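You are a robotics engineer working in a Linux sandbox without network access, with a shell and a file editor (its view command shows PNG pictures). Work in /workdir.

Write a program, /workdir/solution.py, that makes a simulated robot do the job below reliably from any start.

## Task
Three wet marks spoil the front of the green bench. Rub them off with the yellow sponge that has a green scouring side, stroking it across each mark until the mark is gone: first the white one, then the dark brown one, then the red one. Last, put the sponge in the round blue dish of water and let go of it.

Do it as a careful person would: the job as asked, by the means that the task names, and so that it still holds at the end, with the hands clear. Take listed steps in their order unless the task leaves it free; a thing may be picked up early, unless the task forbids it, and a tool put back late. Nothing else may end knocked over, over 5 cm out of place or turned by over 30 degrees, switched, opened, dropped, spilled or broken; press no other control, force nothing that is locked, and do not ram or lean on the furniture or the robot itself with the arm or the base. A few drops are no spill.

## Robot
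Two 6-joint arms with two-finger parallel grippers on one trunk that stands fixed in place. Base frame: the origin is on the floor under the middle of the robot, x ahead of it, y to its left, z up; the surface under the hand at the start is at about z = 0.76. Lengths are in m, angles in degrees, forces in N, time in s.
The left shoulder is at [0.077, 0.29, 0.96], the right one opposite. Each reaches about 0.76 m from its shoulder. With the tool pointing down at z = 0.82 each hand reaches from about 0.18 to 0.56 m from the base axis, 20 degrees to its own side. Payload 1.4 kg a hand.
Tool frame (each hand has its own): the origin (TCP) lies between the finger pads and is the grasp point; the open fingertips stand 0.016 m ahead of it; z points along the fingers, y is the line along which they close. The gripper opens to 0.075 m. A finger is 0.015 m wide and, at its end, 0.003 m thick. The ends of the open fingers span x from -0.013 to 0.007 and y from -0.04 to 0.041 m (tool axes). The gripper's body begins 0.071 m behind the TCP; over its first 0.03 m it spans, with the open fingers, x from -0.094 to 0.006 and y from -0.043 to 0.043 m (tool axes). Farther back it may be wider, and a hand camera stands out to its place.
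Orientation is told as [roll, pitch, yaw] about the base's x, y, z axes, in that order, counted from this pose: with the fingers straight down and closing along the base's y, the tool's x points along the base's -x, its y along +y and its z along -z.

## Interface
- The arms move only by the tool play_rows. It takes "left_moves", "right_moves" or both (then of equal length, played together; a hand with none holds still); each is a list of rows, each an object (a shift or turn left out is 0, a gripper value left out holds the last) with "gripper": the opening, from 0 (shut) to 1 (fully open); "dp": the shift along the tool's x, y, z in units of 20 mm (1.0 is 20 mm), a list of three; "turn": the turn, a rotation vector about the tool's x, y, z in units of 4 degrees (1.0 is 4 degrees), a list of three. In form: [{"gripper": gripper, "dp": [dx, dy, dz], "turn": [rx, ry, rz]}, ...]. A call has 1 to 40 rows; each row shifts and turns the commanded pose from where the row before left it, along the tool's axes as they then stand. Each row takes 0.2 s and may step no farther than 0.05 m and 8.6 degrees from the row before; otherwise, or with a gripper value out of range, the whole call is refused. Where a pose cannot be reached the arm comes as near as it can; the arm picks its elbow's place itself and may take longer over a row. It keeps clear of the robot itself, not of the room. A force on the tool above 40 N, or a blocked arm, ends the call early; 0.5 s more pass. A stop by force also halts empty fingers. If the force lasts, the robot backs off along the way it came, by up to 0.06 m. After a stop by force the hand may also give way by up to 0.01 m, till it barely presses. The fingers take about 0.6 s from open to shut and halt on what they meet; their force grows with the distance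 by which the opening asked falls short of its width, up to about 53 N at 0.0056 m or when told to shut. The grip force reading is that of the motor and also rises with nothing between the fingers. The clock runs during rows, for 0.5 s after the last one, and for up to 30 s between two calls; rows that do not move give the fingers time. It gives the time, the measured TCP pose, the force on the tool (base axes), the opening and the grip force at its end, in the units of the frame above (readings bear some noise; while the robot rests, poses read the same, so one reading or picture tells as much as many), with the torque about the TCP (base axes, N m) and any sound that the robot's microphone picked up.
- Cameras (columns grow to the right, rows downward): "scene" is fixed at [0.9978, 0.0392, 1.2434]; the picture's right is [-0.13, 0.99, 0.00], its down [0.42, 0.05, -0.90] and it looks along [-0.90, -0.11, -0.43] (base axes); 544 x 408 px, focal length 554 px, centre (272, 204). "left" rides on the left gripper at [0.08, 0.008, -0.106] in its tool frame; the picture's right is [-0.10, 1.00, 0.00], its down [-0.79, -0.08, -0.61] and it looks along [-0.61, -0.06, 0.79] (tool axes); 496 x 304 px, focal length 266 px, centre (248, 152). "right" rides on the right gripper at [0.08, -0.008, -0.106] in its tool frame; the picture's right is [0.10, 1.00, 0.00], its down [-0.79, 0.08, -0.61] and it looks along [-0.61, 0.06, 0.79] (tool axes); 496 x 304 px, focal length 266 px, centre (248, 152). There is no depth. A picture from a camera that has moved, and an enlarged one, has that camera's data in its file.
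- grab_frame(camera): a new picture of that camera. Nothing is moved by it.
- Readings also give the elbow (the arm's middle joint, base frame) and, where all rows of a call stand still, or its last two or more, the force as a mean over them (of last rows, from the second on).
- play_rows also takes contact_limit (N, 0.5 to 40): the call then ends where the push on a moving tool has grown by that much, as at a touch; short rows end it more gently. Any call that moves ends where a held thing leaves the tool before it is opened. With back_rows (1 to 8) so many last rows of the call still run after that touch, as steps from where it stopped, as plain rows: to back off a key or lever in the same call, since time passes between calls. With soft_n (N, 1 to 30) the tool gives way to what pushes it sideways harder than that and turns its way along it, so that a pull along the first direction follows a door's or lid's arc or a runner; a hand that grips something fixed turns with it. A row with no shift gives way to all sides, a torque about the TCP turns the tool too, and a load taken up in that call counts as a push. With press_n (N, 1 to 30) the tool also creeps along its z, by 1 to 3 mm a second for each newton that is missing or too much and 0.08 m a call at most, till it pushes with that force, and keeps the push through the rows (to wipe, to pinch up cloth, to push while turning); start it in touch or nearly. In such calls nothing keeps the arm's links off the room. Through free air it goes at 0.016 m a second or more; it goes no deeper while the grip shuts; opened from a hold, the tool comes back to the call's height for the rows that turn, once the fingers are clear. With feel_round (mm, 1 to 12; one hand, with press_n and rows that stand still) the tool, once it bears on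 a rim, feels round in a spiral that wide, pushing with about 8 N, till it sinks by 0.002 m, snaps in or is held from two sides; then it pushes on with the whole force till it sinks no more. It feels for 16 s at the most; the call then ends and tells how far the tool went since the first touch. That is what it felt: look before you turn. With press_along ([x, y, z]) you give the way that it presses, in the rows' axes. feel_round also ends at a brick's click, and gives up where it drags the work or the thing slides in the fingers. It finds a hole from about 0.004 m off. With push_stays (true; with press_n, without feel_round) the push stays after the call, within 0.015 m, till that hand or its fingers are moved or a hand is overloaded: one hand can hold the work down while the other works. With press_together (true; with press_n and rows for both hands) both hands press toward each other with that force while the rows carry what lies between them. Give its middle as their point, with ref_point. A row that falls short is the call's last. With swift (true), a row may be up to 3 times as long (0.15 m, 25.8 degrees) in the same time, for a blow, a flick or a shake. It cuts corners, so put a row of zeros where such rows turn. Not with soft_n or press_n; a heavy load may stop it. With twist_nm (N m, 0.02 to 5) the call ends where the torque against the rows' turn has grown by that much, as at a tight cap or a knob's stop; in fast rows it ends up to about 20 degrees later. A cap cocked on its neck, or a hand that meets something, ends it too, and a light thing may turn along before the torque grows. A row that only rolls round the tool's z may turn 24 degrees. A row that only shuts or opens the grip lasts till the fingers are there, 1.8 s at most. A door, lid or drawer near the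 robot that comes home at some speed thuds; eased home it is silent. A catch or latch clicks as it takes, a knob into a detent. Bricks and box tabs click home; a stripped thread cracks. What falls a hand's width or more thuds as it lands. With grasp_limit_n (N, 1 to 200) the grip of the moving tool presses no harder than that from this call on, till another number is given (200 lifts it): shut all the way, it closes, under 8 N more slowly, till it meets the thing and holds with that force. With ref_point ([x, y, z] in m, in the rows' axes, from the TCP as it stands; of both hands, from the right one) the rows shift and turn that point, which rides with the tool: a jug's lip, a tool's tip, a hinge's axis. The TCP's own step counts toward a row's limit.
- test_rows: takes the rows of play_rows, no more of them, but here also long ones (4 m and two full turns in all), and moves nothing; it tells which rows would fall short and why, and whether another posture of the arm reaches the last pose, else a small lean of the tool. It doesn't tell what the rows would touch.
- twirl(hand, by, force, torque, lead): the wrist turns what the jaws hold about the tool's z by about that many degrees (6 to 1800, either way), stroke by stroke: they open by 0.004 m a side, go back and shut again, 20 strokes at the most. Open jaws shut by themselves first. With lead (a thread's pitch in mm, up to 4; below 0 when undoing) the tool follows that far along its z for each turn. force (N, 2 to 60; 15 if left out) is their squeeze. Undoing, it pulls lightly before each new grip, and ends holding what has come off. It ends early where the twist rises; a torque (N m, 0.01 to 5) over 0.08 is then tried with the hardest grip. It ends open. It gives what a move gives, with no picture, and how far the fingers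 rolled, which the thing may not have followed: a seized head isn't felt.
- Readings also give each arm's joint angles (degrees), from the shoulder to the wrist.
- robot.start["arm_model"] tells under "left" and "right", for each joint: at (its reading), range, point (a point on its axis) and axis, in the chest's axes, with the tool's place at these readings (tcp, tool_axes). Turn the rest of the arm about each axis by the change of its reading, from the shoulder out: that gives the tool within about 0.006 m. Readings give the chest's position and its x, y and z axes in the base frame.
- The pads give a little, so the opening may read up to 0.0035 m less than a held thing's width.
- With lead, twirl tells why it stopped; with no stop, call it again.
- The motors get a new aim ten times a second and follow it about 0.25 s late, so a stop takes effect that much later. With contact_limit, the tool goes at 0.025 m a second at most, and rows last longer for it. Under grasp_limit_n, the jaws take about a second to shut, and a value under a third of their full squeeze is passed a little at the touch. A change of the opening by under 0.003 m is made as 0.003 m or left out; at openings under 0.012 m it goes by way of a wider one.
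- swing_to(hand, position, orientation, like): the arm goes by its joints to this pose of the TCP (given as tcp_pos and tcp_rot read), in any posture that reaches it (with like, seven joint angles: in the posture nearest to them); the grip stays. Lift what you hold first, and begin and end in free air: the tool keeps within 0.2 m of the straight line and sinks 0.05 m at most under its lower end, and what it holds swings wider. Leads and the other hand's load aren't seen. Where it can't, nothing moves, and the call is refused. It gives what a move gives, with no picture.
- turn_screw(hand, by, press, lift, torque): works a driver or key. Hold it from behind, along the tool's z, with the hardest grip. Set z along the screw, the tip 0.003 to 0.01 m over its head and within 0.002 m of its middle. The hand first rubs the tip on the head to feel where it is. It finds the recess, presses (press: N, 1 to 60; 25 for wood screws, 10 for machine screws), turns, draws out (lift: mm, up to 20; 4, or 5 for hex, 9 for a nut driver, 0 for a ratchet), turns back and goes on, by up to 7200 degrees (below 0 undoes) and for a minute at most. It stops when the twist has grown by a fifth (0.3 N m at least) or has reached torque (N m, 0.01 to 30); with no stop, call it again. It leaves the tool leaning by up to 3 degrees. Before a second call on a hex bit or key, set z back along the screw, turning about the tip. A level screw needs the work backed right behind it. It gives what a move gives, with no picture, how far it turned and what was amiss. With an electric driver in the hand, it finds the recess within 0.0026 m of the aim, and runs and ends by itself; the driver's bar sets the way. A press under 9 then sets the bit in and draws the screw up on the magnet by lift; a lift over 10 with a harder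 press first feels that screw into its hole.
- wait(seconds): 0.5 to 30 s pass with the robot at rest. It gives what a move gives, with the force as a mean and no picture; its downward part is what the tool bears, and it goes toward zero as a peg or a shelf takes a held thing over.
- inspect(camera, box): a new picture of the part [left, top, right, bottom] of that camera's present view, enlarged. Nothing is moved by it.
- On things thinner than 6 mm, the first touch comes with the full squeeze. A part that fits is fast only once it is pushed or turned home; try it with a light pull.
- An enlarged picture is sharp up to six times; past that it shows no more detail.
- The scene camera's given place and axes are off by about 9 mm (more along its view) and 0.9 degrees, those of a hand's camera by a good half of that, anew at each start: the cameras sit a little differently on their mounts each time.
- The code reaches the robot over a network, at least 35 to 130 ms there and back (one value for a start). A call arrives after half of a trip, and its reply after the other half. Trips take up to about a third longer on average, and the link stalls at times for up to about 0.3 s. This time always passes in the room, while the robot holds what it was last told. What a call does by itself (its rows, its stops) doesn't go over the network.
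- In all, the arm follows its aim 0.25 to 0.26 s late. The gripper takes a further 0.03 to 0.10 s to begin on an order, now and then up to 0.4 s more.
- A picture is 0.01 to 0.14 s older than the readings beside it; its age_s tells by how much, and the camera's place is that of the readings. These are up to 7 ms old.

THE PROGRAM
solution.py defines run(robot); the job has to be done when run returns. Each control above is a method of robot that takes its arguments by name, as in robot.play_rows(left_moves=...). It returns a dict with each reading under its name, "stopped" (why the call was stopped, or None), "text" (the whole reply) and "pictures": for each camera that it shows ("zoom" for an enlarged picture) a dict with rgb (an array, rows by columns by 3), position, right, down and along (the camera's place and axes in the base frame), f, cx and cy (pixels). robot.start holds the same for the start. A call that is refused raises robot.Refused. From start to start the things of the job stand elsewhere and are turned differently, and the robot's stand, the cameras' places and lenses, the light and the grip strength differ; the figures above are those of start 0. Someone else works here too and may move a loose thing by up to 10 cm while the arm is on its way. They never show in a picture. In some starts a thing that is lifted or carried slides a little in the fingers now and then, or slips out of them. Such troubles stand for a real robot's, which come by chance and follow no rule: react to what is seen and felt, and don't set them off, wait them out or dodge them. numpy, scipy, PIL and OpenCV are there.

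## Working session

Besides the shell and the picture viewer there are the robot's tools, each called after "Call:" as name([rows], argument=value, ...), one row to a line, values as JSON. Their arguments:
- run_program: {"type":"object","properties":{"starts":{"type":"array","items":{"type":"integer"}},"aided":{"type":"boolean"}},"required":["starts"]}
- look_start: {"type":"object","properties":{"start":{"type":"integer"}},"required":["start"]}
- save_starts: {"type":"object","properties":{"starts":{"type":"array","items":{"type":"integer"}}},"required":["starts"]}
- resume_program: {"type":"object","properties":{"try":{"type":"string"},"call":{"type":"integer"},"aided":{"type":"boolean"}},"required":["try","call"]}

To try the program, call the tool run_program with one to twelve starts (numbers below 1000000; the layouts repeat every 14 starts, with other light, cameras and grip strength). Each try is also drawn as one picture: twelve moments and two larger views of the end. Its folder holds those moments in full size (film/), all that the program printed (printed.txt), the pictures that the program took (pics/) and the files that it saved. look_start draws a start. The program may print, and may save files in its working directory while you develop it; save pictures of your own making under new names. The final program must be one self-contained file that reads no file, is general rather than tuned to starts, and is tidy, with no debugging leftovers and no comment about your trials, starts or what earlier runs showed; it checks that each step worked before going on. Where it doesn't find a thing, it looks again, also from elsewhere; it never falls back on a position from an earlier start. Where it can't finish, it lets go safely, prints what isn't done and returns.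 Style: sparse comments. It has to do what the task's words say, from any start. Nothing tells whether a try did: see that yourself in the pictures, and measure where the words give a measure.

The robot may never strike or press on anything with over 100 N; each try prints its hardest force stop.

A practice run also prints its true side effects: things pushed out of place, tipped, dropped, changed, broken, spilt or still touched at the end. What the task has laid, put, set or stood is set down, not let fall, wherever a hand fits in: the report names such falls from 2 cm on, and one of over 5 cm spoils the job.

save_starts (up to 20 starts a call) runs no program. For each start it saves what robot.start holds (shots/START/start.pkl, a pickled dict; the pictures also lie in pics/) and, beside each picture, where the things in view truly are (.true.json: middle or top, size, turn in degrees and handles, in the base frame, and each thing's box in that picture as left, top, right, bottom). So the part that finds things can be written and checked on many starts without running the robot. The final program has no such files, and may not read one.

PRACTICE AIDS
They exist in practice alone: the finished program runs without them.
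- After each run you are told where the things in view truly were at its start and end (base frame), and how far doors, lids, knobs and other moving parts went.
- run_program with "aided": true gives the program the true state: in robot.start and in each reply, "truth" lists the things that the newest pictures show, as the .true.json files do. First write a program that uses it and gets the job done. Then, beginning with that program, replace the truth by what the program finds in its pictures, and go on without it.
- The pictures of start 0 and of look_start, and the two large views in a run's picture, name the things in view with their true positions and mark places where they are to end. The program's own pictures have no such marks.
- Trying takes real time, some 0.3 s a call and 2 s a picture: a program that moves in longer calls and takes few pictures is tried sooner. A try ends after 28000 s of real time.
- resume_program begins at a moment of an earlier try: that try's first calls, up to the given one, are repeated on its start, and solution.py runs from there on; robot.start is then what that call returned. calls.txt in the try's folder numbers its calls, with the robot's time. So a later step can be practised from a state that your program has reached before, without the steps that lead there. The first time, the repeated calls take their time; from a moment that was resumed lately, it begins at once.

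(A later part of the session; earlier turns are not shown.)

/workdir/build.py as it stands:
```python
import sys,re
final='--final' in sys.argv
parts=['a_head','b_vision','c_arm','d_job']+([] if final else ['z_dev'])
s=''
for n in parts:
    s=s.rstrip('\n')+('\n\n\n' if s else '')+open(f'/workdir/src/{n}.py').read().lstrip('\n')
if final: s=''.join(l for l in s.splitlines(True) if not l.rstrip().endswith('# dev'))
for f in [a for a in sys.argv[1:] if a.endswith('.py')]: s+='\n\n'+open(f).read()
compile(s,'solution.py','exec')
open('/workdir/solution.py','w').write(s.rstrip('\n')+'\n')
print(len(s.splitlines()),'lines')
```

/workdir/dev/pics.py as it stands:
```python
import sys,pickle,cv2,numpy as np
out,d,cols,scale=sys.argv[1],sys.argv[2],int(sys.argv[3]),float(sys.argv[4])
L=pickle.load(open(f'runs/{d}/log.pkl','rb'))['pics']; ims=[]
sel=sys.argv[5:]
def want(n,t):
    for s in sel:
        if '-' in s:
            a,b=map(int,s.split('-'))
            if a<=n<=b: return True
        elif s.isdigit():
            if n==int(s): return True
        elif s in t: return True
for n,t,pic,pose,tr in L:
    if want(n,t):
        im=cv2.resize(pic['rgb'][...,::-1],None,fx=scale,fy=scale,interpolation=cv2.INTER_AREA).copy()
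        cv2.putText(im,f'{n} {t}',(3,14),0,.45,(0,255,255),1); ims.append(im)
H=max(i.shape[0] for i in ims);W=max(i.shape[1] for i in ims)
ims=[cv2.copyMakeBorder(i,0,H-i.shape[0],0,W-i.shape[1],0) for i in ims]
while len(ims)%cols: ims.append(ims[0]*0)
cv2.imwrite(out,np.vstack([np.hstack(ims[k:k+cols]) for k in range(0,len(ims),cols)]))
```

View /tmp/p26.png

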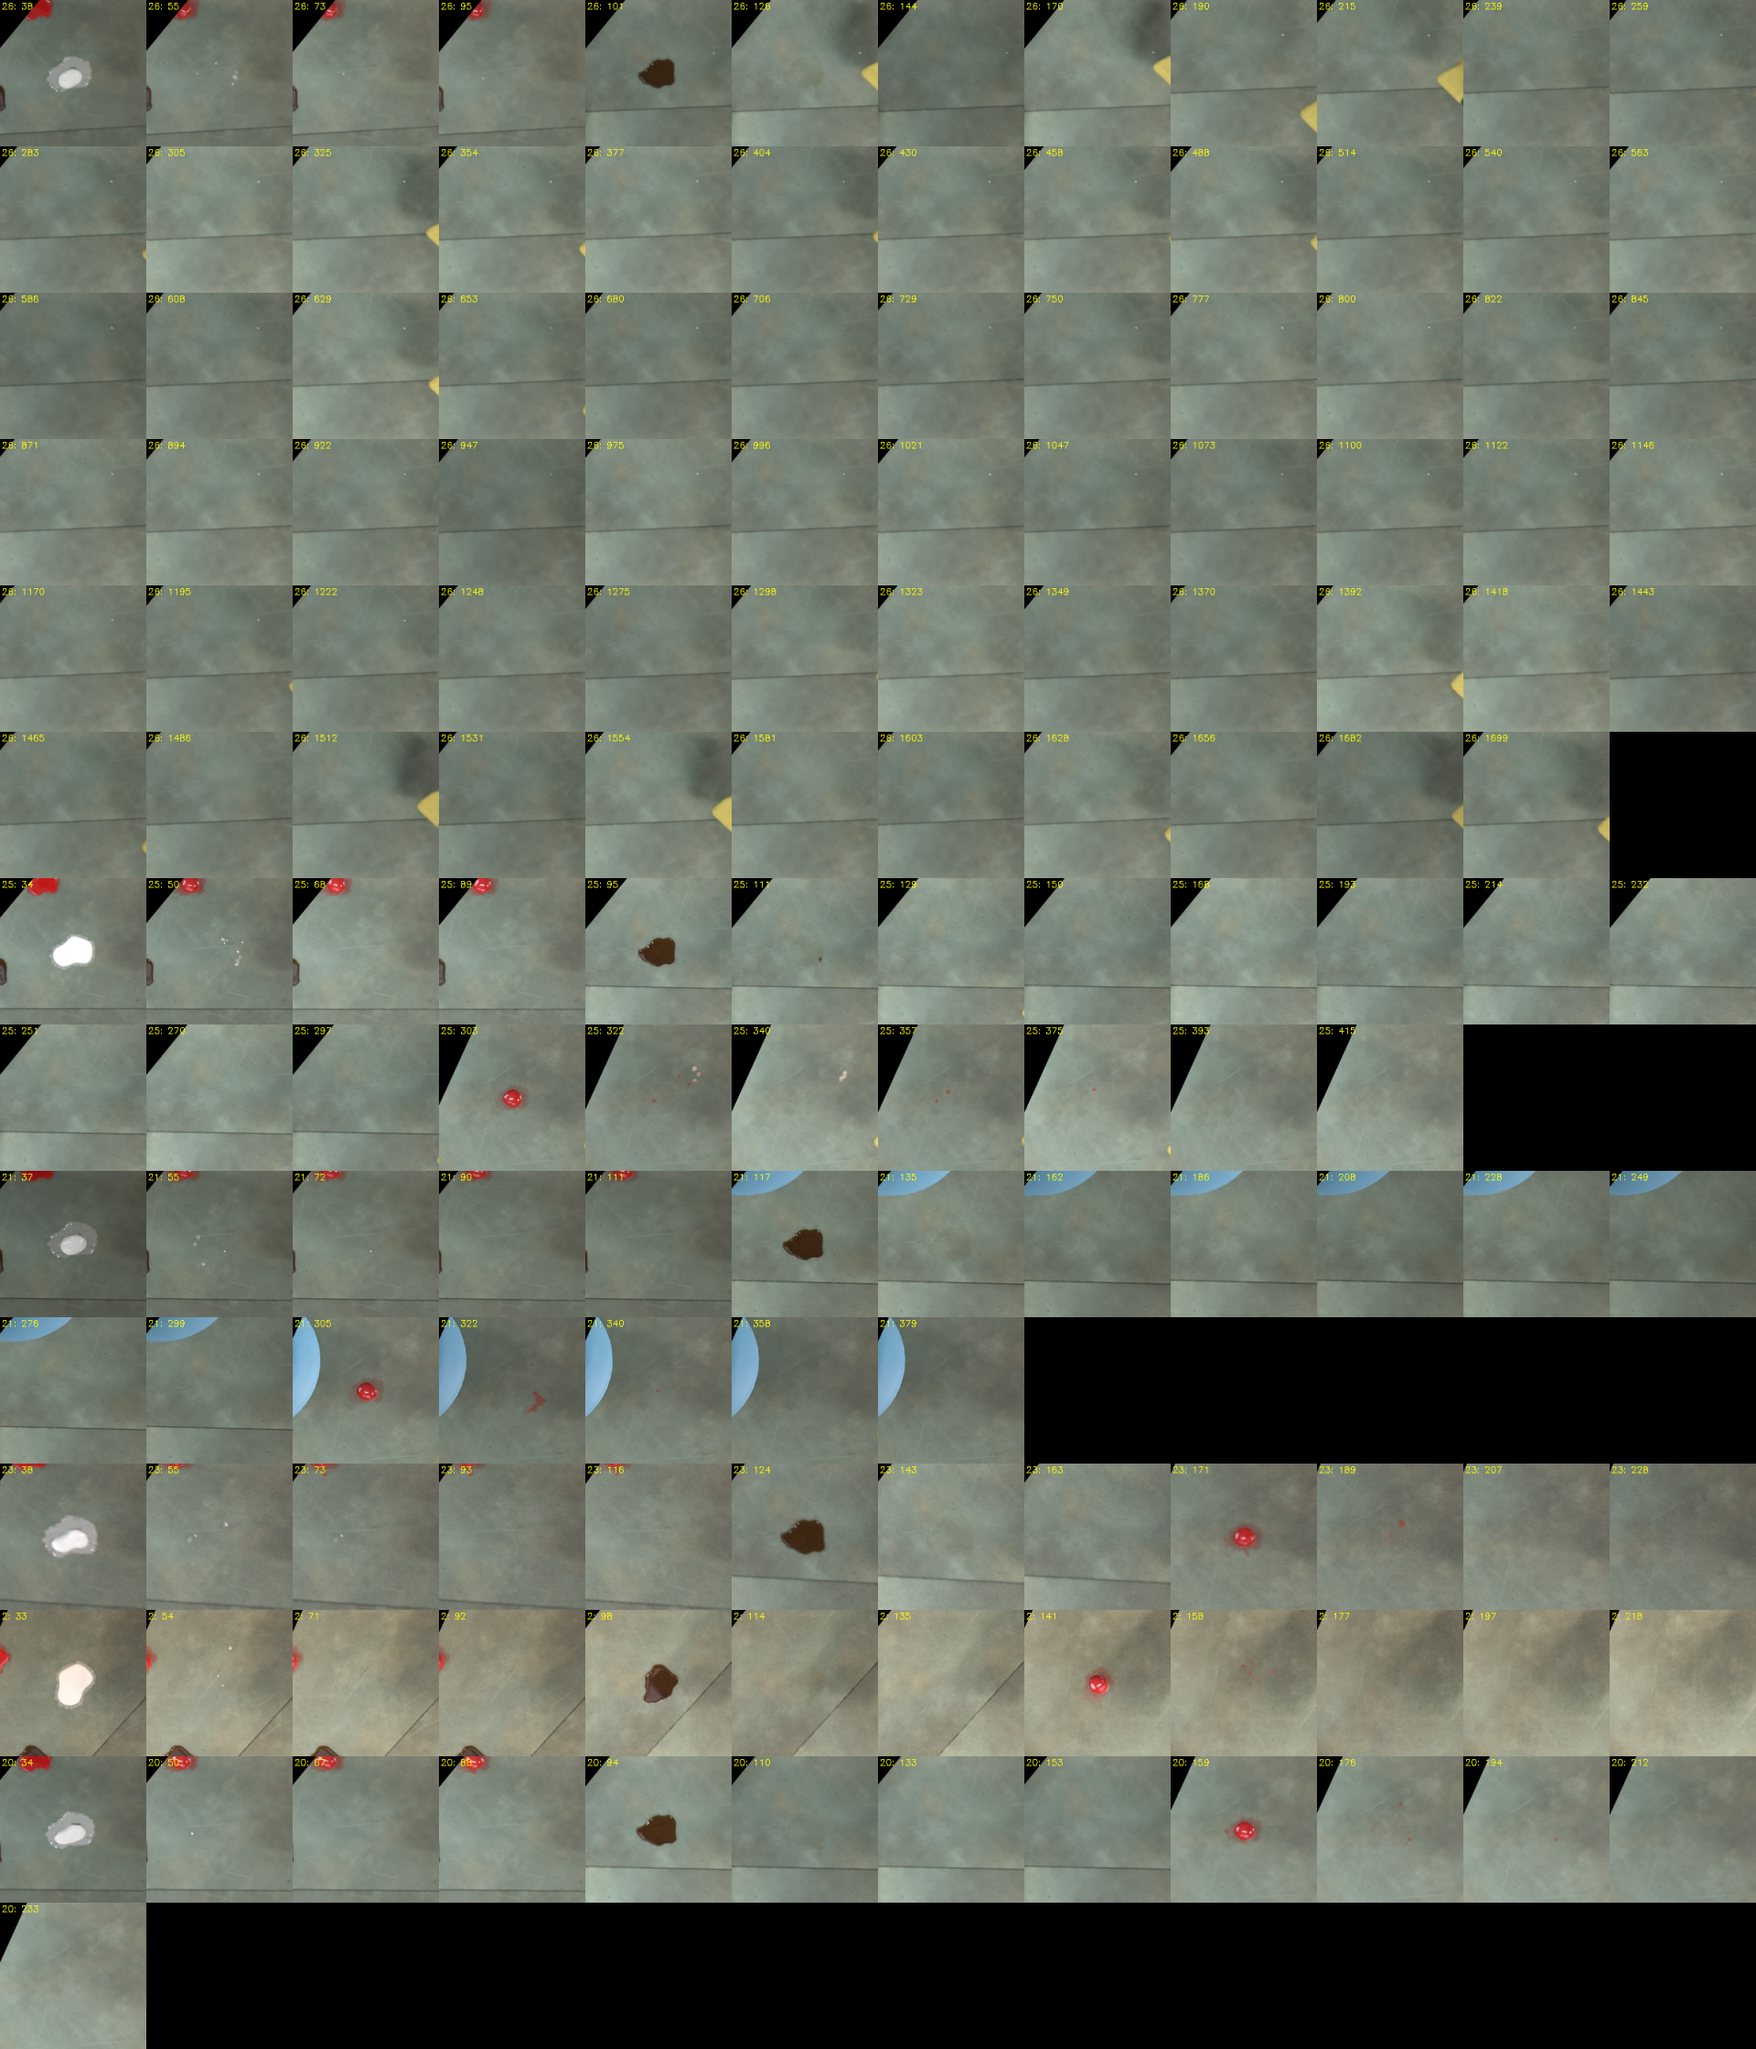

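```bash
cd /workdir && python dev/pics.py /tmp/a.png 020_start25 3 1.0 34 50 89 303 322 340 && python -c "
import cv2; print(cv2.imread('/tmp/a.png').shape)"; grep -v -E "servo|refit|lowering|held fit" runs/020_start25/log.txt | cut -c1-200 | awk '{n=substr($1,2)+0; if (n>=296 && n<=360) print}'; cat runs/020_start25/printed.txt | tail; ls runs/020_start25
```

```text
(608, 1488, 3)
[297 342.6] remains [] 0 False
[298 342.6] share [('red', 'left', 0.0, 0.0), ('dish', 'right', 0.0, 13.15)]
[299 342.6] overlap 0.84 8.9 0.0309
[305 348.3] miss [ 0.0036 -0.0051 -0.0491]
[307 349.2] miss [-0.0004 -0.001  -0.0472]
[313 354.9] touch left [  0.4672   0.0246   0.7913  -1.8    -40.6    -34.    ] err [ 0.0072 -0.0009  0.0133] 0.0312 10.1 sponge [0.473, 0.026, 0.777] zs [0.764 0.767 0.766 0.766] rel [ 0.004   0.0044 
[314 354.9] miss [-0.0075  0.0045 -0.0155]
[316 359.5] stroke 2 [0.0086 0.0013 0.0221] [ 0.5    -1.6    -0.3763] [-0.0265  0.0003  0.      0.63    6.33    0.    ] 9.7 [4.1, -3.0, 1.3] True
[317 361.7] stroke 0 [-0.0029  0.0012  0.017 ] [ 0.      0.7    -0.1763] [-0.0058 -0.0021  0.     -0.      1.72    0.    ] 11.5 [-6.6, 3.3, 9.5] True
[318 364.2] stroke 2 [0.0028 0.0023 0.0219] [ 0.2    -0.6    -0.1763] [-0.0325 -0.0005  0.      0.28    7.45    0.    ] 9.7 [4.0, -3.6, 2.1] True
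[319 366.4] stroke 0 [-0.0035  0.0009  0.0165] [ 0.1     0.7    -0.2763] [-0.0037 -0.003   0.     -0.      1.23    0.    ] 10.6 [-5.8, 4.4, 9.7] True
[322 369.6] remains [(85, array([-0.0211,  0.0443])), (52, array([ 0.0035, -0.0062])), (47, array([-0.0404,  0.048 ])), (39, array([-0.0328,  0.0538]))] 1589 False
[325 371.1] miss [-0.0032 -0.0042 -0.0502]
[331 376.7] touch left [  0.4501   0.076    0.7881  -1.9    -40.5    -34.1   ] err [ 0.0077 -0.0008  0.0155] 0.0312 10.7 sponge [0.455, 0.077, 0.777] zs [0.777 0.766 0.766 0.765] rel [ 0.0035  0.0036 
[332 376.7] miss [-0.01   -0.0011 -0.0155]
[334 381.4] stroke 2 [0.0027 0.002  0.023 ] [ 0.8    -0.8    -0.7763] [-0.0344 -0.0022  0.      0.14    7.87    0.    ] 10.1 [0.7, -2.5, 4.6] True
[335 384.0] stroke 0 [-0.0022  0.0018  0.015 ] [0.     0.5    0.1237] [-0.0013 -0.0036  0.     -0.07    0.74    0.    ] 11.9 [-8.0, 5.3, 11.5] True
[336 386.6] stroke 2 [0.0044 0.0019 0.0232] [ 0.5    -0.1    -0.4763] [-0.0363 -0.0036  0.     -0.42    8.43    0.    ] 10.0 [6.2, -3.9, -0.8] True
[337 389.0] stroke 0 [-0.0014  0.001   0.0147] [ 0.2     0.     -0.0763] [ 0.0003 -0.0049  0.     -0.07    0.39    0.    ] 11.4 [-7.4, 5.7, 13.3] True
[340 392.1] remains [(116, array([-0.0093,  0.0072])), (13, array([ 0.0247, -0.0647])), (10, array([ 0.0129, -0.0498]))] 401 False
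[343 393.6] miss [-0.0018 -0.004  -0.052 ]
[348 398.2] touch left [  0.4382   0.0881   0.7893  -1.9    -40.2    -33.8   ] err [0.0063 0.0002 0.0137] 0.0312 9.7 sponge [0.443, 0.089, 0.777] zs [0.777 0.766 0.766 0.765] rel [ 0.0035  0.0034 -0.0
[349 398.2] miss [-0.0057 -0.0051 -0.0155]
[351 403.1] stroke 2 [-0.0017  0.0013  0.0217] [ 0.2     0.4    -0.4763] [-0.0394 -0.0049  0.     -0.77    8.5     0.    ] 9.9 [3.6, -3.3, 4.0] True
[352 405.7] stroke 0 [0.0002 0.0009 0.0138] [-0.1     0.2     0.2237] [ 0.0012 -0.0055  0.     -0.21    0.39    0.    ] 12.2 [-6.7, 4.5, 11.8] True
[353 408.3] stroke 2 [-0.0033 -0.0007  0.0219] [ 0.      0.2    -0.2763] [-0.0382 -0.0059  0.     -0.91    8.22    0.    ] 10.3 [4.8, -3.2, 1.4] True
[354 410.8] stroke 0 [-0.0023 -0.0011  0.0134] [0.     0.3    0.0237] [ 0.0011 -0.0062  0.     -0.14    0.25    0.    ] 11.5 [-8.1, 6.0, 11.5] True
[357 413.8] remains [(51, array([ 0.0219, -0.0569])), (30, array([ 0.034 , -0.0721]))] 254 False
done: white
done: brown
done: red
done: dish
calls.txt
film
film.png
log.pkl
log.txt
pics
printed.txt
solution.py
states.txt
```

View /tmp/a.png

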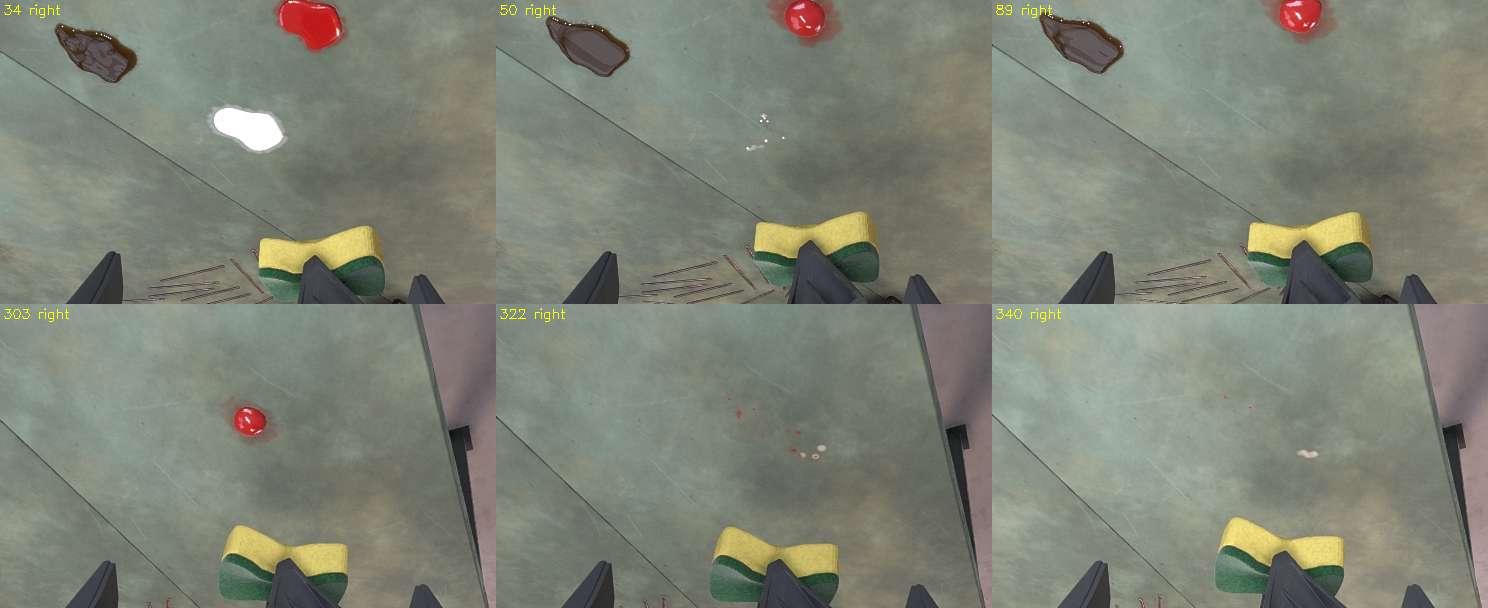

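```bash
cd /workdir && sed -n '118,146p;166,172p' runs/020_start26/calls.txt | cut -c1-250; python - <<'E'
import pickle,numpy as np
L=pickle.load(open('runs/020_start26/log.pkl','rb'))
for n,t,pic,pose,tr in L['pics']:
    if n in (101,126,144,170,190,215,239):
        print(n,t,pose,[ (x['name'],x['centre']) for x in tr if 'sponge' in x['name']] if tr else None)
E
python dev/pics.py /tmp/a.png 020_start26 2 1.0 101 126 144 170
```

```text
118 119.7 s inspect
119 121.5 s play_rows
120 123.4 s play_rows
121 125.4 s play_rows
122 127.1 s play_rows
123 128.9 s play_rows
124 130.8 s play_rows
125 132.2 s play_rows
126 132.3 s inspect
127 132.3 s grab_frame
128 133.5 s play_rows
129 133.6 s inspect
130 134.8 s play_rows
131 135.7 s play_rows
132 136.7 s play_rows
133 137.6 s play_rows
134 138.6 s play_rows
135 138.6 s grab_frame
136 138.7 s inspect
137 140.5 s play_rows
138 142.4 s play_rows
139 144.4 s play_rows
140 146.6 s play_rows
141 148.5 s play_rows
142 150.3 s play_rows
143 151.4 s play_rows
144 151.5 s inspect
145 151.6 s grab_frame
146 152.8 s play_rows
166 171.7 s play_rows
167 173.4 s play_rows
168 175.2 s play_rows
169 176.6 s play_rows
170 176.6 s inspect
171 176.7 s grab_frame
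172 177.9 s play_rows
101 right [  0.4588  -0.1362   1.0021  -0.9    -29.7     43.5   ] [('sponge', [0.616, 0.111, 0.855])]
126 right [  0.4588  -0.1362   1.0021  -0.9    -29.7     43.5   ] [('sponge', [0.58, 0.12, 0.812])]
144 right [  0.4588  -0.1362   1.0021  -0.9    -29.7     43.5   ] [('sponge', [0.618, 0.106, 0.845])]
170 right [  0.4588  -0.1362   1.0021  -0.9    -29.7     43.5   ] [('sponge', [0.575, 0.122, 0.809])]
190 right [  0.4526  -0.1397   1.0069  -0.6    -29.9     43.2   ] [('sponge', [0.617, 0.102, 0.844])]
215 right [  0.4526  -0.1397   1.0069  -0.6    -29.9     43.2   ] [('sponge', [0.596, 0.112, 0.827])]
239 right [  0.4548  -0.1401   1.0063  -1.     -29.8     43.4   ] [('sponge', [0.636, 0.131, 0.855])]
```

View /tmp/a.png

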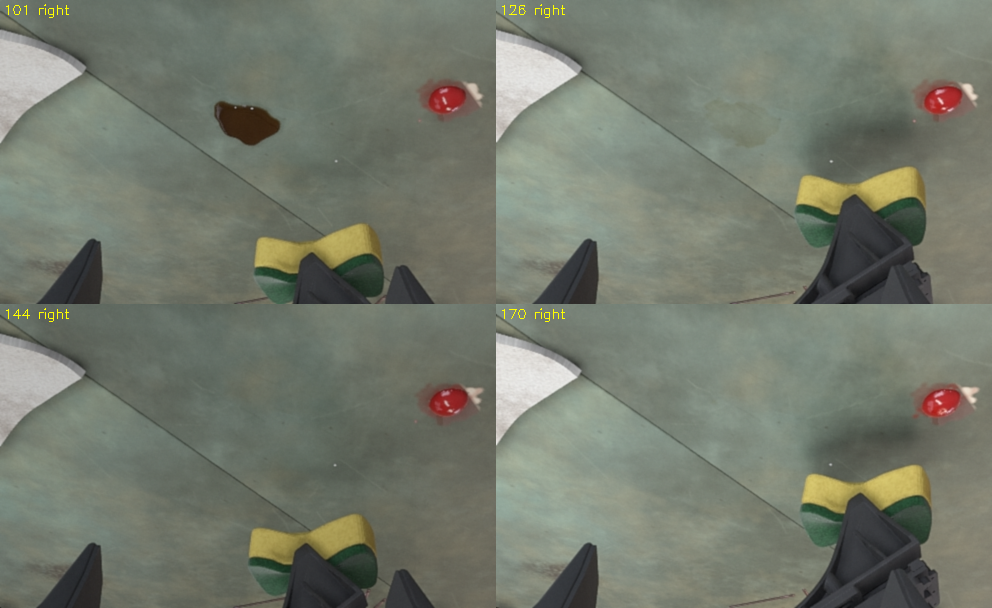

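```bash
cd /workdir && cat > solution.py <<'E'
import numpy as np
def run(robot):
    print(robot.start["text"])
    for rows in ([{}],):
        r = robot.play_rows(left_moves=rows)
        print(r["text"])
    m = robot.start.get("arm_model")
    print(m and m["left"]["range"])
E
```

```text
(no output)
```

Call:
resume_program(try="020_start26", call=167, aided=true)

```text
start 26: the program ran to its end; ended at 174 s after 1 calls; force stops 0; side effects: sponge is still touched; picture: runs/021_start26/film.png
truly, at the start (base frame, m): sponge middle [0.538, 0.239, 0.776]; blue water dish middle [0.516, -0.199, 0.787], turned 127.0 degrees
truly, at the end (base frame, m): sponge middle [0.637, 0.015, 0.777]; blue water dish middle [0.516, -0.199, 0.787], turned 127.0 degrees; steel strip middle [0.736, 0.346, 0.761], turned 57.0 degrees; stained cotton rag middle [0.871, -0.237, 0.763], its own corners [[0.678, -0.084, 0.767], [0.719, -0.407, 0.764], [1.044, -0.38, 0.765], [1.003, -0.055, 0.763]], 100% lying open; steel strip middle [0.759, 0.349, 0.761], turned 64.0 degrees; steel strip middle [0.846, 0.306, 0.761], turned -8.0 degrees; steel strip middle [0.792, 0.354, 0.761], turned 70.0 degrees; steel strip middle [0.745, 0.384, 0.761], turned 49.0 degrees; steel strip middle [0.75, 0.412, 0.761], turned 36.0 degrees
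time_s: 173.4
left_tcp_pos: [0.6281, 0.0277, 0.7578]
left_tcp_rot: [3.8, -34.6, -25.3]
left_force: [0.7, -0.5, 2.0]
left_moment: [0.03, 0.08, 0.05]
left_grip_width: 0.0291
left_finger_force: 11.8
left_joint angles: [26.7, 79.3, 0.0, 30.9, 35.2, 94.6, 1.2]
left_elbow: [0.3101, 0.174, 1.009]
right_tcp_pos: [0.4576, -0.1365, 1.003]
right_tcp_rot: [-0.9, -29.8, 43.6]
right_force: [2.0, 0.4, 0.1]
right_moment: [-0.04, 0.01, -0.04]
right_grip_width: 0.075
right_finger_force: 0.2
right_joint angles: [20.3, 18.0, 0.0, 80.4, 53.5, 79.5, -20.4]
right_elbow: [0.155, -0.2649, 1.2109]
left joints allow a turn about the tool's z of: [120.0, -120.0]
chest position: [0.0001, -0.0001, 0.9601]
chest axes: [[1.0, 0.0, 0.0], [0.0, 1.0, 0.0], [0.0, 0.0, 1.0]]
time_s: 174.2
left_tcp_pos: [0.6428, 0.0207, 0.7736]
left_tcp_rot: [3.7, -38.8, -25.2]
left_force: [9.8, -5.3, 2.6]
left_mean force: [8.81, -4.82, 2.97]
left_moment: [-0.02, 0.04, -0.01]
left_grip_width: 0.0295
left_finger_force: 12.4
left_joint angles: [26.7, 79.0, 0.0, 29.8, 32.5, 94.7, 1.2]
left_elbow: [0.3089, 0.1741, 1.01]
right_tcp_pos: [0.4576, -0.1365, 1.003]
right_tcp_rot: [-0.9, -29.8, 43.6]
right_force: [1.7, 0.4, -0.5]
right_mean force: [1.87, 0.88, 0.48]
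right_moment: [-0.03, 0.03, -0.03]
right_grip_width: 0.075
right_finger_force: 0.0
right_joint angles: [20.3, 18.0, 0.0, 80.4, 53.5, 79.5, -20.4]
right_elbow: [0.155, -0.2649, 1.2109]
left joints allow a turn about the tool's z of: [120.0, -120.0]
chest position: [-0.0, -0.0001, 0.9601]
chest axes: [[1.0, 0.0, 0.0002], [0.0, 1.0, 0.0], [-0.0002, 0.0, 1.0]]
[[-148.0, 173.0], [-88.0, 118.0], [0.0, 0.0], [2.0, 175.0], [-88.0, 88.0], [2.0, 178.0], [-118.0, 118.0]]
```

```bash
cd /workdir && cat > solution.py <<'E'
import numpy as np
from scipy.spatial.transform import Rotation as R
def show(r): print(r["time_s"], r["left_tcp_pos"], r["left_tcp_rot"], r["left_force"], r["left_joint angles"], r["stopped"], [l for l in r["text"].split("\n") if ":" not in l])
def run(robot):
    show(robot.start)
    r = robot.grab_frame(camera="right"); print([(x["name"], x["centre"]) for x in r["truth"] if "sponge" in x["name"]])
    for k in range(3):
        r = robot.play_rows(left_moves=[{}]); show(r)
    r = robot.grab_frame(camera="right"); print([(x["name"], x["centre"]) for x in r["truth"] if "sponge" in x["name"]])
    A = R.from_euler("xyz", [3.8,-35.2,-25.2], degrees=True).as_matrix() @ np.diag([-1,1,-1.])
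    for k in range(4):
        r = robot.play_rows(left_moves=[{"dp": (A.T @ [0,0,0.5]).tolist()}]*2); show(r)
    r = robot.play_rows(left_moves=[{}]); show(r)
    r = robot.grab_frame(camera="right"); print([(x["name"], x["centre"]) for x in r["truth"] if "sponge" in x["name"]])
E
```

```text
(no output)
```

Call:
resume_program(try="020_start26", call=167, aided=true)

```text
start 26: the program ran to its end; ended at 181 s after 11 calls; force stops 0; side effects: sponge is still touched; picture: runs/022_start26/film.png
truly, at the start (base frame, m): sponge middle [0.538, 0.239, 0.776]; blue water dish middle [0.516, -0.199, 0.787], turned 127.0 degrees
truly, at the end (base frame, m): sponge middle [0.617, 0.027, 0.81]; blue water dish middle [0.516, -0.199, 0.787], turned 127.0 degrees; steel strip middle [0.736, 0.346, 0.761], turned 57.0 degrees; stained cotton rag middle [0.871, -0.237, 0.763], its own corners [[0.678, -0.084, 0.767], [0.719, -0.407, 0.764], [1.044, -0.38, 0.765], [1.003, -0.055, 0.763]], 100% lying open
173.4 [0.6281, 0.0277, 0.7578] [3.8, -34.6, -25.3] [0.7, -0.5, 2.0] [26.7, 79.3, 0.0, 30.9, 35.2, 94.6, 1.2] None []
[('sponge', [0.637, 0.016, 0.778])]
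174.2 [0.6428, 0.0207, 0.7736] [3.7, -38.8, -25.2] [9.8, -5.3, 2.6] [26.7, 79.0, 0.0, 29.8, 32.4, 94.7, 1.2] None []
175.0 [0.6428, 0.0208, 0.7735] [3.7, -38.8, -25.2] [10.3, -5.2, 2.9] [26.7, 79.0, 0.0, 29.9, 32.4, 94.7, 1.2] None []
175.8 [0.6428, 0.0208, 0.7735] [3.7, -38.8, -25.2] [9.5, -5.1, 3.7] [26.7, 79.0, 0.0, 29.9, 32.4, 94.7, 1.2] None []
[('sponge', [0.637, 0.015, 0.777])]
177.0 [0.6415, 0.0217, 0.7819] [3.5, -38.5, -25.1] [10.1, -5.7, 0.6] [26.7, 77.8, 0.0, 30.2, 33.5, 94.5, 1.2] None []
177.9 [0.6308, 0.0268, 0.7829] [3.7, -35.0, -25.2] [5.5, -1.2, -0.6] [26.7, 79.0, 0.0, 26.0, 40.0, 94.5, 1.2] None []
178.9 [0.6254, 0.0302, 0.7971] [3.7, -33.5, -25.2] [5.9, -2.6, -2.8] [26.6, 79.1, 0.0, 21.9, 45.6, 94.5, 1.2] None []
179.8 [0.6303, 0.0277, 0.833] [3.6, -35.8, -25.2] [-1.8, 1.3, 1.5] [26.6, 78.1, 0.0, 16.7, 49.4, 94.5, 1.1] None []
180.6 [0.6283, 0.0288, 0.8342] [3.7, -35.3, -25.2] [-6.1, 2.4, 1.3] [26.6, 77.5, 0.0, 17.6, 49.7, 94.5, 1.1] None []
[('sponge', [0.617, 0.027, 0.809])]
```

```bash
cd /workdir && cat > solution.py <<'E'
import numpy as np
from scipy.spatial.transform import Rotation as R
def run(robot):
    def show(r):
        t = robot.grab_frame(camera="right")["truth"]
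        print(r["time_s"], r["left_tcp_pos"], r["left_tcp_rot"], r["left_force"], r["left_joint angles"], r["left_elbow"], [x["centre"] for x in t if "sponge" in x["name"]], [np.round(np.array(x["corners"])[:,2],3) for x in t if "sponge" in x["name"]])
    show(robot.start)
    A = R.from_euler("xyz", [3.8,-35.2,-25.2], degrees=True).as_matrix() @ np.diag([-1,1,-1.])
    def go(v, n): show(robot.play_rows(left_moves=[{"dp": (A.T @ np.array(v)/0.02/n).tolist()}]*n))
    go([0,0,0.08],8)
    go([0,0,0],1)
    go([0,0,0],5)
    robot.grab_frame(camera="scene")
    for k in range(4):
        go([-0.009,0.004,0],1)
        go([0,0,0],1)
    robot.grab_frame(camera="scene")
    go([0,0,-0.02],2)
    go([0,0,0.02],2)
E
```

```text
(no output)
```

Call:
resume_program(try="020_start26", call=167, aided=true)

```text
start 26: the program ran to its end; ended at 187 s after 29 calls; force stops 0; side effects: sponge is still touched; picture: runs/023_start26/film.png
truly, at the start (base frame, m): sponge middle [0.538, 0.239, 0.776]; blue water dish middle [0.516, -0.199, 0.787], turned 127.0 degrees
truly, at the end (base frame, m): sponge middle [0.587, 0.043, 0.81]; blue water dish middle [0.516, -0.199, 0.787], turned 127.0 degrees; steel strip middle [0.736, 0.346, 0.761], turned 57.0 degrees; stained cotton rag middle [0.871, -0.237, 0.763], its own corners [[0.678, -0.084, 0.767], [0.719, -0.407, 0.764], [1.044, -0.38, 0.765], [1.003, -0.055, 0.763]], 100% lying open
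8, -36.4, -25.3] [-2.2, 0.9, 1.2] [26.6, 78.1, 0.0, 15.4, 50.2, 94.6, 1.1] [0.3089, 0.1749, 1.0139] [[0.637, 0.016, 0.846]] [array([0.839, 0.834, 0.856, 0.836])]
176.4 [0.6324, 0.0268, 0.8447] [3.8, -36.9, -25.2] [-2.8, 1.6, 1.5] [26.7, 77.4, 0.0, 16.0, 49.8, 94.6, 1.1] [0.3079, 0.1749, 1.018] [[0.628, 0.021, 0.819]] [array([0.809, 0.81 , 0.807, 0.806])]
178.1 [0.6287, 0.0286, 0.8373] [3.8, -35.5, -25.3] [-3.3, 1.5, 1.3] [26.7, 78.0, 0.0, 16.0, 50.6, 94.6, 1.1] [0.3092, 0.1749, 1.0149] [[0.63, 0.02, 0.818]] [array([0.808, 0.81 , 0.807, 0.805])]
178.9 [0.6146, 0.0359, 0.8123] [3.9, -32.2, -25.3] [12.9, -6.5, -2.2] [26.6, 72.5, 0.0, 31.4, 44.0, 94.6, 1.1] [0.303, 0.1779, 1.0388] [[0.625, 0.023, 0.822]] [array([0.812, 0.813, 0.809, 0.809])]
179.7 [0.6185, 0.0338, 0.8189] [3.9, -33.4, -25.3] [14.1, -6.5, -0.9] [26.7, 72.3, 0.0, 30.7, 43.7, 94.6, 1.1] [0.3029, 0.1779, 1.04] [[0.628, 0.021, 0.836]] [array([0.828, 0.825, 0.835, 0.826])]
180.5 [0.6127, 0.036, 0.8288] [3.8, -35.0, -25.3] [8.4, -4.7, -1.2] [26.7, 65.2, 0.0, 43.0, 36.8, 94.6, 1.1] [0.292, 0.1832, 1.071] [[0.602, 0.035, 0.811]] [array([0.801, 0.803, 0.799, 0.798])]
181.3 [0.6096, 0.0379, 0.8239] [3.8, -34.2, -25.3] [-7.1, 3.6, -1.9] [26.7, 65.3, 0.0, 43.7, 36.9, 94.6, 1.1] [0.2921, 0.1831, 1.07] [[0.607, 0.032, 0.82]] [array([0.81 , 0.811, 0.807, 0.808])]
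182.1 [0.6005, 0.0419, 0.8195] [3.9, -33.6, -25.4] [3.4, -1.9, -1.9] [26.7, 62.3, 0.0, 50.4, 33.9, 94.6, 1.1] [0.287, 0.186, 1.0829] [[0.599, 0.036, 0.815]] [array([0.805, 0.806, 0.803, 0.802])]
182.9 [0.6005, 0.0419, 0.8194] [3.9, -33.6, -25.4] [1.1, -0.9, -1.9] [26.7, 62.3, 0.0, 50.3, 33.9, 94.6, 1.1] [0.287, 0.186, 1.0829] [[0.599, 0.036, 0.815]] [array([0.805, 0.806, 0.803, 0.802])]
183.8 [0.593, 0.0458, 0.8232] [3.9, -34.0, -25.4] [9.5, -4.3, -0.2] [26.7, 58.8, 0.0, 56.3, 31.0, 94.6, 1.1] [0.2801, 0.1889, 1.097] [[0.592, 0.04, 0.819]] [array([0.809, 0.81 , 0.806, 0.806])]
184.6 [0.5928, 0.0455, 0.8229] [3.9, -33.9, -25.4] [6.1, -3.1, -1.3] [26.7, 58.9, 0.0, 56.3, 31.0, 94.6, 1.1] [0.2799, 0.189, 1.0961] [[0.592, 0.04, 0.819]] [array([0.809, 0.81 , 0.806, 0.806])]
185.6 [0.5951, 0.045, 0.8162] [3.8, -35.1, -25.3] [-2.7, 2.2, 0.8] [26.7, 58.8, 0.0, 58.4, 27.8, 94.6, 1.1] [0.2801, 0.1899, 1.097] [[0.594, 0.039, 0.813]] [array([0.805, 0.803, 0.8  , 0.802])]
186.7 [0.5882, 0.0493, 0.8147] [3.9, -32.9, -25.3] [-0.2, 0.2, -2.8] [26.6, 58.8, 0.0, 58.0, 30.4, 94.6, 1.1] [0.2801, 0.1899, 1.097] [[0.587, 0.043, 0.81]] [array([0.8  , 0.802, 0.798, 0.797])]
```

```bash
cd /workdir && python build.py && python - <<'E'
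import re,glob
for d in ['020_start2','020_start20','020_start21','020_start23','020_start25','020_start26']:
    seq=[];k=0
    for l in open(f'runs/{d}/log.txt'):
        if ' lowering ' in l:
            a=l.split(); seq.append((float(a[3]),float(a[4]),float(a[5])))
        if ' touch ' in l:
            z=re.search(r'sponge \[([^\]]*)\]',l).group(1).split(',')[2]
            k+=1
            if k<16: print(d[9:], l.split()[0], 'lag0 %.0f'%(seq[0][2]*1000) if seq else '', ' '.join('%.0f/%.0f'%(s[0]*1000,s[1]*1000) for s in seq), 'true',z)
            seq=[]
E
```

```text
1310 lines
2 [45 lag0 7 807/6 799/5 793/8 790/12 787/18 true  0.777
2 [62 lag0 4 795/4 792/8 787/12 true  0.777
2 [80 lag0 6 796/5 792/8 788/13 true  0.777
2 [105 lag0 9 800/9 794/11 792/16 true  0.778
2 [123 lag0 10 805/8 797/8 794/14 791/19 true  0.778
2 [149 lag0 6 803/6 796/7 793/12 790/16 true  0.777
2 [168 lag0 5 800/6 795/9 792/14 true  0.778
2 [188 lag0 5 802/6 795/7 791/11 788/15 true  0.777
2 [206 lag0 7 796/7 793/12 790/16 true  0.777
2 [227 lag0 6 801/6 795/7 791/12 788/16 true  0.777
2 [244 lag0 -8 807/1 true  0.79
2 [308 lag0 7 822/8 814/8 807/9 798/8 795/13 792/18 true  0.781
20 [41 lag0 8 795/8 789/10 786/15 true  0.778
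20 [59 lag0 7 799/7 790/6 788/12 785/17 true  0.777
20 [76 lag0 8 796/8 789/9 787/15 true  0.778
20 [101 lag0 10 799/10 792/11 790/17 true  0.778
20 [121 lag0 10 803/8 797/10 791/12 788/17 true  0.778
20 [141 lag0 11 800/8 793/10 791/15 true  0.779
20 [167 lag0 6 803/6 795/6 789/8 786/13 true  0.777
20 [185 lag0 4 799/4 791/5 787/8 784/13 true  0.777
20 [203 lag0 5 793/5 788/8 784/12 true  0.777
20 [221 lag0 6 792/5 789/9 785/13 true  0.777
20 [242 lag0 6 798/6 792/8 788/12 786/18 true  0.777
20 [298 lag0 5 812/6 804/6 796/5 793/10 789/15 true  0.781
21 [46 lag0 10 797/11 794/15 791/21 true  0.777
21 [63 lag0 8 803/8 797/10 794/15 true  0.778
21 [81 lag0 8 806/8 799/9 796/14 792/19 true  0.777
21 [99 lag0 10 805/9 799/10 795/14 792/19 true  0.777
21 [126 lag0 2 798/6 795/10 true  0.778
21 [153 lag0 8 805/8 797/8 794/13 793/20 true  0.777
21 [177 lag0 -9 806/-0 true  0.785
21 [199 lag0 5 817/2 812/5 808/9 true  0.788
21 [219 lag0 1 812/-1 809/4 804/7 true  0.784
21 [237 lag0 -10 811/-7 807/-4 802/0 true  0.781
21 [264 lag0 -10 813/-7 808/-3 807/3 true  0.786
21 [287 lag0 8 825/11 817/11 808/10 800/10 796/14 795/21 true  0.777
21 [313 lag0 7 807/7 799/7 795/11 792/16 true  0.777
21 [331 lag0 8 801/7 796/9 792/14 true  0.777
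21 [349 lag0 6 806/8 798/7 794/11 791/16 true  0.777
23 [46 lag0 6 809/6 801/6 798/12 795/16 true  0.777
23 [64 lag0 7 807/5 800/6 797/12 794/17 true  0.777
23 [84 lag0 5 804/6 800/10 796/14 true  0.778
23 [104 lag0 6 805/6 800/8 796/13 true  0.778
23 [134 lag0 7 809/7 802/8 800/14 797/19 true  0.778
23 [151 lag0 7 808/7 802/9 799/14 true  0.778
23 [179 lag0 3 811/2 804/3 799/6 795/10 true  0.777
23 [198 lag0 6 806/5 800/7 795/10 792/15 true  0.777
23 [216 lag0 -1 802/-0 797/3 794/7 true  0.777
23 [247 lag0 4 813/3 808/6 806/12 true  0.782
25 [41 lag0 9 802/8 796/10 794/15 true  0.778
25 [59 lag0 7 807/8 799/8 796/13 792/18 true  0.778
25 [77 lag0 8 800/7 796/12 794/17 true  0.778
25 [102 lag0 10 804/11 798/12 796/19 true  0.778
25 [120 lag0 9 809/10 801/10 797/15 796/21 true  0.778
25 [138 lag0 10 802/8 797/11 796/18 true  0.778
25 [159 lag0 6 813/8 805/8 799/10 796/15 true  0.778
25 [181 lag0 8 810/8 804/10 798/12 796/18 true  0.779
25 [205 lag0 5 799/-1 796/4 794/10 true  0.778
25 [223 lag0 7 808/8 801/9 797/13 795/19 true  0.778
25 [242 lag0 -5 811/-5 811/4 true  0.792
25 [261 lag0 -2 825/-0 822/5 true  0.803
25 [285 lag0 9 834/10 826/9 820/11 811/10 802/10 797/13 795/19 true  0.778
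25 [313 lag0 7 809/7 800/6 796/9 791/13 true  0.777
25 [331 lag0 6 802/5 795/7 792/11 788/15 true  0.777
26 [46 lag0 7 792/8 784/8 779/11 776/16 true  0.778
26 [64 lag0 6 790/6 783/7 780/12 777/17 true  0.778
26 [83 lag0 5 790/5 783/6 780/11 776/15 true  0.778
26 [117 lag0 7 801/7 794/8 782/5 781/11 778/16 true  0.778
26 [135 lag0 7 792/5 785/6 780/10 778/15 true  0.778
26 [158 lag0 7 789/6 783/8 780/12 777/17 true  0.778
26 [182 lag0 -5 807/4 true  0.805
26 [206 lag0 6 794/5 787/6 781/8 780/15 true  0.779
26 [230 lag0 8 792/5 785/6 781/11 777/15 true  0.778
26 [250 lag0 6 787/5 782/7 780/14 true  0.779
26 [274 lag0 -0 807/4 800/5 794/7 785/6 780/9 true  0.779
26 [296 lag0 3 787/4 782/6 780/13 true  0.779
26 [316 lag0 5 788/3 782/4 780/10 true  0.779
26 [345 lag0 2 808/4 799/3 791/3 783/2 780/7 778/13 true  0.778
26 [368 lag0 5 793/3 784/3 782/8 779/14 true  0.778
```

```bash
cd /workdir && grep -v -E "servo|refit|lowering|held fit" runs/020_start23/log.txt | cut -c1-260 | awk '{n=substr($1,2)+0; if (n>=160 && n<=260) print}'; grep -h "left behind" runs/0{1,2}*/log.txt | cut -c1-150
```

```text
[160 181.0] stroke 0 [ 0.0002 -0.002   0.0186] [-0.3     0.2     0.1088] [-0.0057  0.0008  0.     -0.42    1.93    0.    ] 10.8 [-11.1, 6.2, 5.8] True
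[163 184.5] remains [] 29 False
[164 184.5] share [('red', 'left', 0.0, 0.0), ('dish', 'left', 0.35, 0.0)]
[165 184.5] overlap 0.79 9.6 0.0312
[173 191.7] miss [-0.0007 -0.0016 -0.0454]
[179 197.4] touch left [  0.4677   0.0817   0.7948  -0.6    -43.3    -28.    ] err [ 0.0034 -0.0058  0.01  ] 0.0316 9.9 sponge [0.473, 0.087, 0.777] zs [0.765 0.766 0.766 0.765] rel [ 0.0022  0.0072 -0.0178] dish-sponge [-0.05  -0.285]
[180 197.4] miss [-0.0086  0.0039 -0.0155]
[182 202.2] stroke 2 [0.0028 0.0001 0.0187] [ 0.3    -0.4     0.1245] [-0.0283  0.0053  0.      0.84    6.51    0.    ] 10.2 [3.9, -3.1, 0.0] True
[183 204.6] stroke 0 [-0.0048  0.0005  0.0118] [ 0.2     1.3    -0.0755] [-0.0058  0.0022  0.     -0.21    1.79    0.    ] 12.1 [-7.9, 4.3, 9.1] True
[184 207.0] stroke 2 [0.0007 0.0011 0.0185] [0.1    0.1    0.1245] [-0.0303  0.0052  0.      0.63    6.79    0.    ] 10.9 [3.9, -2.8, -1.3] True
[185 209.2] stroke 0 [-0.0014  0.0003  0.0121] [-0.1     0.3     0.2245] [-0.0025  0.0019  0.     -0.35    0.88    0.    ] 11.3 [-6.5, 4.2, 8.6] True
[186 211.3] STOP left stopped in row 5 (left hand): the held thing left the tool; the commanded pose is now the measured one [] [  0.4606   0.092    0.7757  -0.95   -41.42   -27.7245] [  0.4569   0.0905   0.8241  -0.8    -40.9    -27.6   ] 0.0312 10.0
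[189 213.5] remains [(113, array([-0.0191,  0.015 ])), (19, array([ 0.0052, -0.0082])), (14, array([-0.003 , -0.0025])), (12, array([0.0065, 0.0005]))] 1945 True
[192 215.2] miss [ 0.0036 -0.0018 -0.0492]
[198 220.9] touch left [  0.4493   0.1014   0.7921  -0.5    -44.     -28.1   ] err [ 0.0065 -0.0028  0.015 ] 0.0316 10.4 sponge [0.454, 0.107, 0.777] zs [0.764 0.766 0.765 0.764] rel [ 0.0015  0.0072 -0.0151] dish-sponge [-0.031 -0.305]
[199 220.9] miss [-0.0058 -0.0004 -0.0155]
[201 225.2] stroke 2 [0.0042 0.0026 0.0235] [ 0.4    -1.4     0.0245] [-0.0308  0.0045  0.      0.56    6.72    0.    ] 11.3 [4.8, -3.3, 1.5] True
[202 227.7] stroke 0 [-0.0002  0.0026  0.015 ] [ 0.1    -0.2    -0.2755] [-0.0015  0.0017  0.     -0.28    0.67    0.    ] 13.1 [-7.3, 3.8, 11.4] True
[203 230.3] stroke 2 [0.0011 0.0029 0.0229] [ 0.4    -0.3     0.0245] [-0.0337  0.0026  0.      0.28    7.7     0.    ] 11.1 [2.0, -2.1, 2.9] True
[204 232.6] STOP left stopped in row 9 (left hand): the force on the tool passed its limit at 40 N (the readings are from after the stop); the commanded pose is now the measured one [] [  0.3711   0.145    0.7701  -0.32   -34.6    -27.7245] [  0.4285   0.1146 
[204 232.6] stroke 0 [-0.0187  0.0024  0.0186] [ 0.4     1.3    -0.0755] [-0.0014 -0.0001  0.     -0.35    0.81    0.    ] 11.7 [-2.1, 1.8, 4.6] False
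[207 236.0] remains [] 286 False
[211 238.5] miss [-0.0018  0.0021 -0.0449]
[216 243.0] touch left [  0.4666   0.0856   0.7935  -1.     -43.3    -27.8   ] err [ 0.0035 -0.0032  0.0068] 0.0316 10.6 sponge [0.471, 0.091, 0.777] zs [0.764 0.766 0.766 0.764] rel [ 0.0014  0.0068 -0.0165] dish-sponge [-0.048 -0.289]
[217 243.0] miss [-0.0057  0.0006 -0.0155]
[219 247.7] stroke 2 [-0.003  -0.0017  0.0152] [-0.2     1.     -0.0755] [-0.0344  0.0006  0.      0.      7.91    0.    ] 10.6 [5.3, -1.8, 1.7] True
[220 249.2] stroke 1 [ 0.0001 -0.0036  0.0127] [-1.3     0.2     0.0245] [-0.015   0.0149  0.      2.3     4.02    0.    ] 11.4 [-6.8, -2.8, 6.7] True
[221 251.4] stroke 0 [ 0.0006 -0.0019  0.0095] [-0.7    -0.3    -0.0755] [-0.0014 -0.0001  0.     -0.35    0.81    0.    ] 11.2 [-6.5, 4.2, 8.5] True
[222 253.2] stroke 3 [0.0037 0.0075 0.0124] [ 1.8    -0.4    -0.2755] [-0.0151 -0.0113  0.     -2.23    4.02    0.    ] 11.2 [0.9, 4.4, 2.6] True
[223 255.4] stroke 2 [-0.001  -0.0002  0.0152] [-0.2     0.3     0.4245] [-0.0323  0.0018  0.      0.14    7.21    0.    ] 11.0 [4.6, -1.5, 2.4] True
[224 256.9] stroke 1 [0.0015 0.0011 0.0135] [-0.3    -0.2     0.2245] [-0.015   0.0174  0.      3.21    3.88    0.    ] 10.9 [-4.0, -0.6, 6.5] True
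[225 258.9] stroke 0 [ 0.0003 -0.0005  0.0088] [-0.1    -0.1    -0.1755] [-0.0018  0.0012  0.      0.14    1.02    0.    ] 12.3 [-7.1, 4.3, 8.7] True
[228 261.9] remains [] 0 False
[229 261.9] share [('dish', 'left', 0.35, 0.0)]
[230 261.9] overlap 0.88 9.6 0.0316
[238 273.1] miss [ 0.0053 -0.003  -0.039 ]
[240 274.2] miss [ 0.001  -0.0028 -0.037 ]
[241 274.2] hover left [  0.4158  -0.2039   0.872   -0.6    -42.     -54.9   ] err [ 0.0005  0.0012 -0.0015] 0.0316 9.5 sponge [0.426, -0.195, 0.847] zs [0.834 0.837 0.836 0.834] rel [-0.0014  0.0135 -0.025 ] dish-sponge [-0.003 -0.003]
[247 280.4] touch left [  0.4169  -0.2097   0.8059  -0.4    -43.1    -54.8   ] err [ 0.0016 -0.0046  0.0119] 0.0316 9.9 sponge [0.428, -0.199, 0.782] zs [0.77  0.772 0.77  0.769] rel [-0.0023  0.0152 -0.0239] dish-sponge [-0.005  0.001]
[254 286.7] release left [  0.4141  -0.2052   0.8092  -0.4    -41.3    -54.8   ] err [-0.0012 -0.0001 -0.0148] 0.0316 9.6 sponge [0.424, -0.195, 0.783] zs [0.771 0.774 0.772 0.77 ] rel [-0.0026  0.014  -0.0262] dish-sponge [-0.001 -0.003]
[259 291.9] left behind 0.0 [25, 0] [-0.0015  0.0012  0.0372]
[237 260.2] left behind 0.7246898759503801 [9712, 7528] [-0.004   0.002   0.0493]
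[253 276.0] left behind 0.7138810198300283 [7063, 5642] [-0.0017  0.0021  0.0482]
[319 340.2] left behind 0.0 [314, 0] [-0.0033 -0.0014  0.0433]
[253 289.2] left behind 0.5005164400068859 [9007, 8426] [-0.0012  0.0012  0.0451]
[308 339.5] left behind 0.0 [0, 0] [-0.0023 -0.0007  0.0488]
[408 423.6] left behind 0.0 [0, 62] [-0.0025 -0.0041  0.0445]
[259 291.9] left behind 0.0 [25, 0] [-0.0015  0.0012  0.0372]
[434 508.7] left behind 0.29861910241657075 [10626, 5173] [0.0001 0.0047 0.0468]
[482 558.0] left behind 0.0 [0, 0] [-0.0034 -0.0011  0.0471]
[1739 1595.6] left behind 0.16710343764451982 [9241, 5901] [-0.0078  0.0007  0.0422]
```

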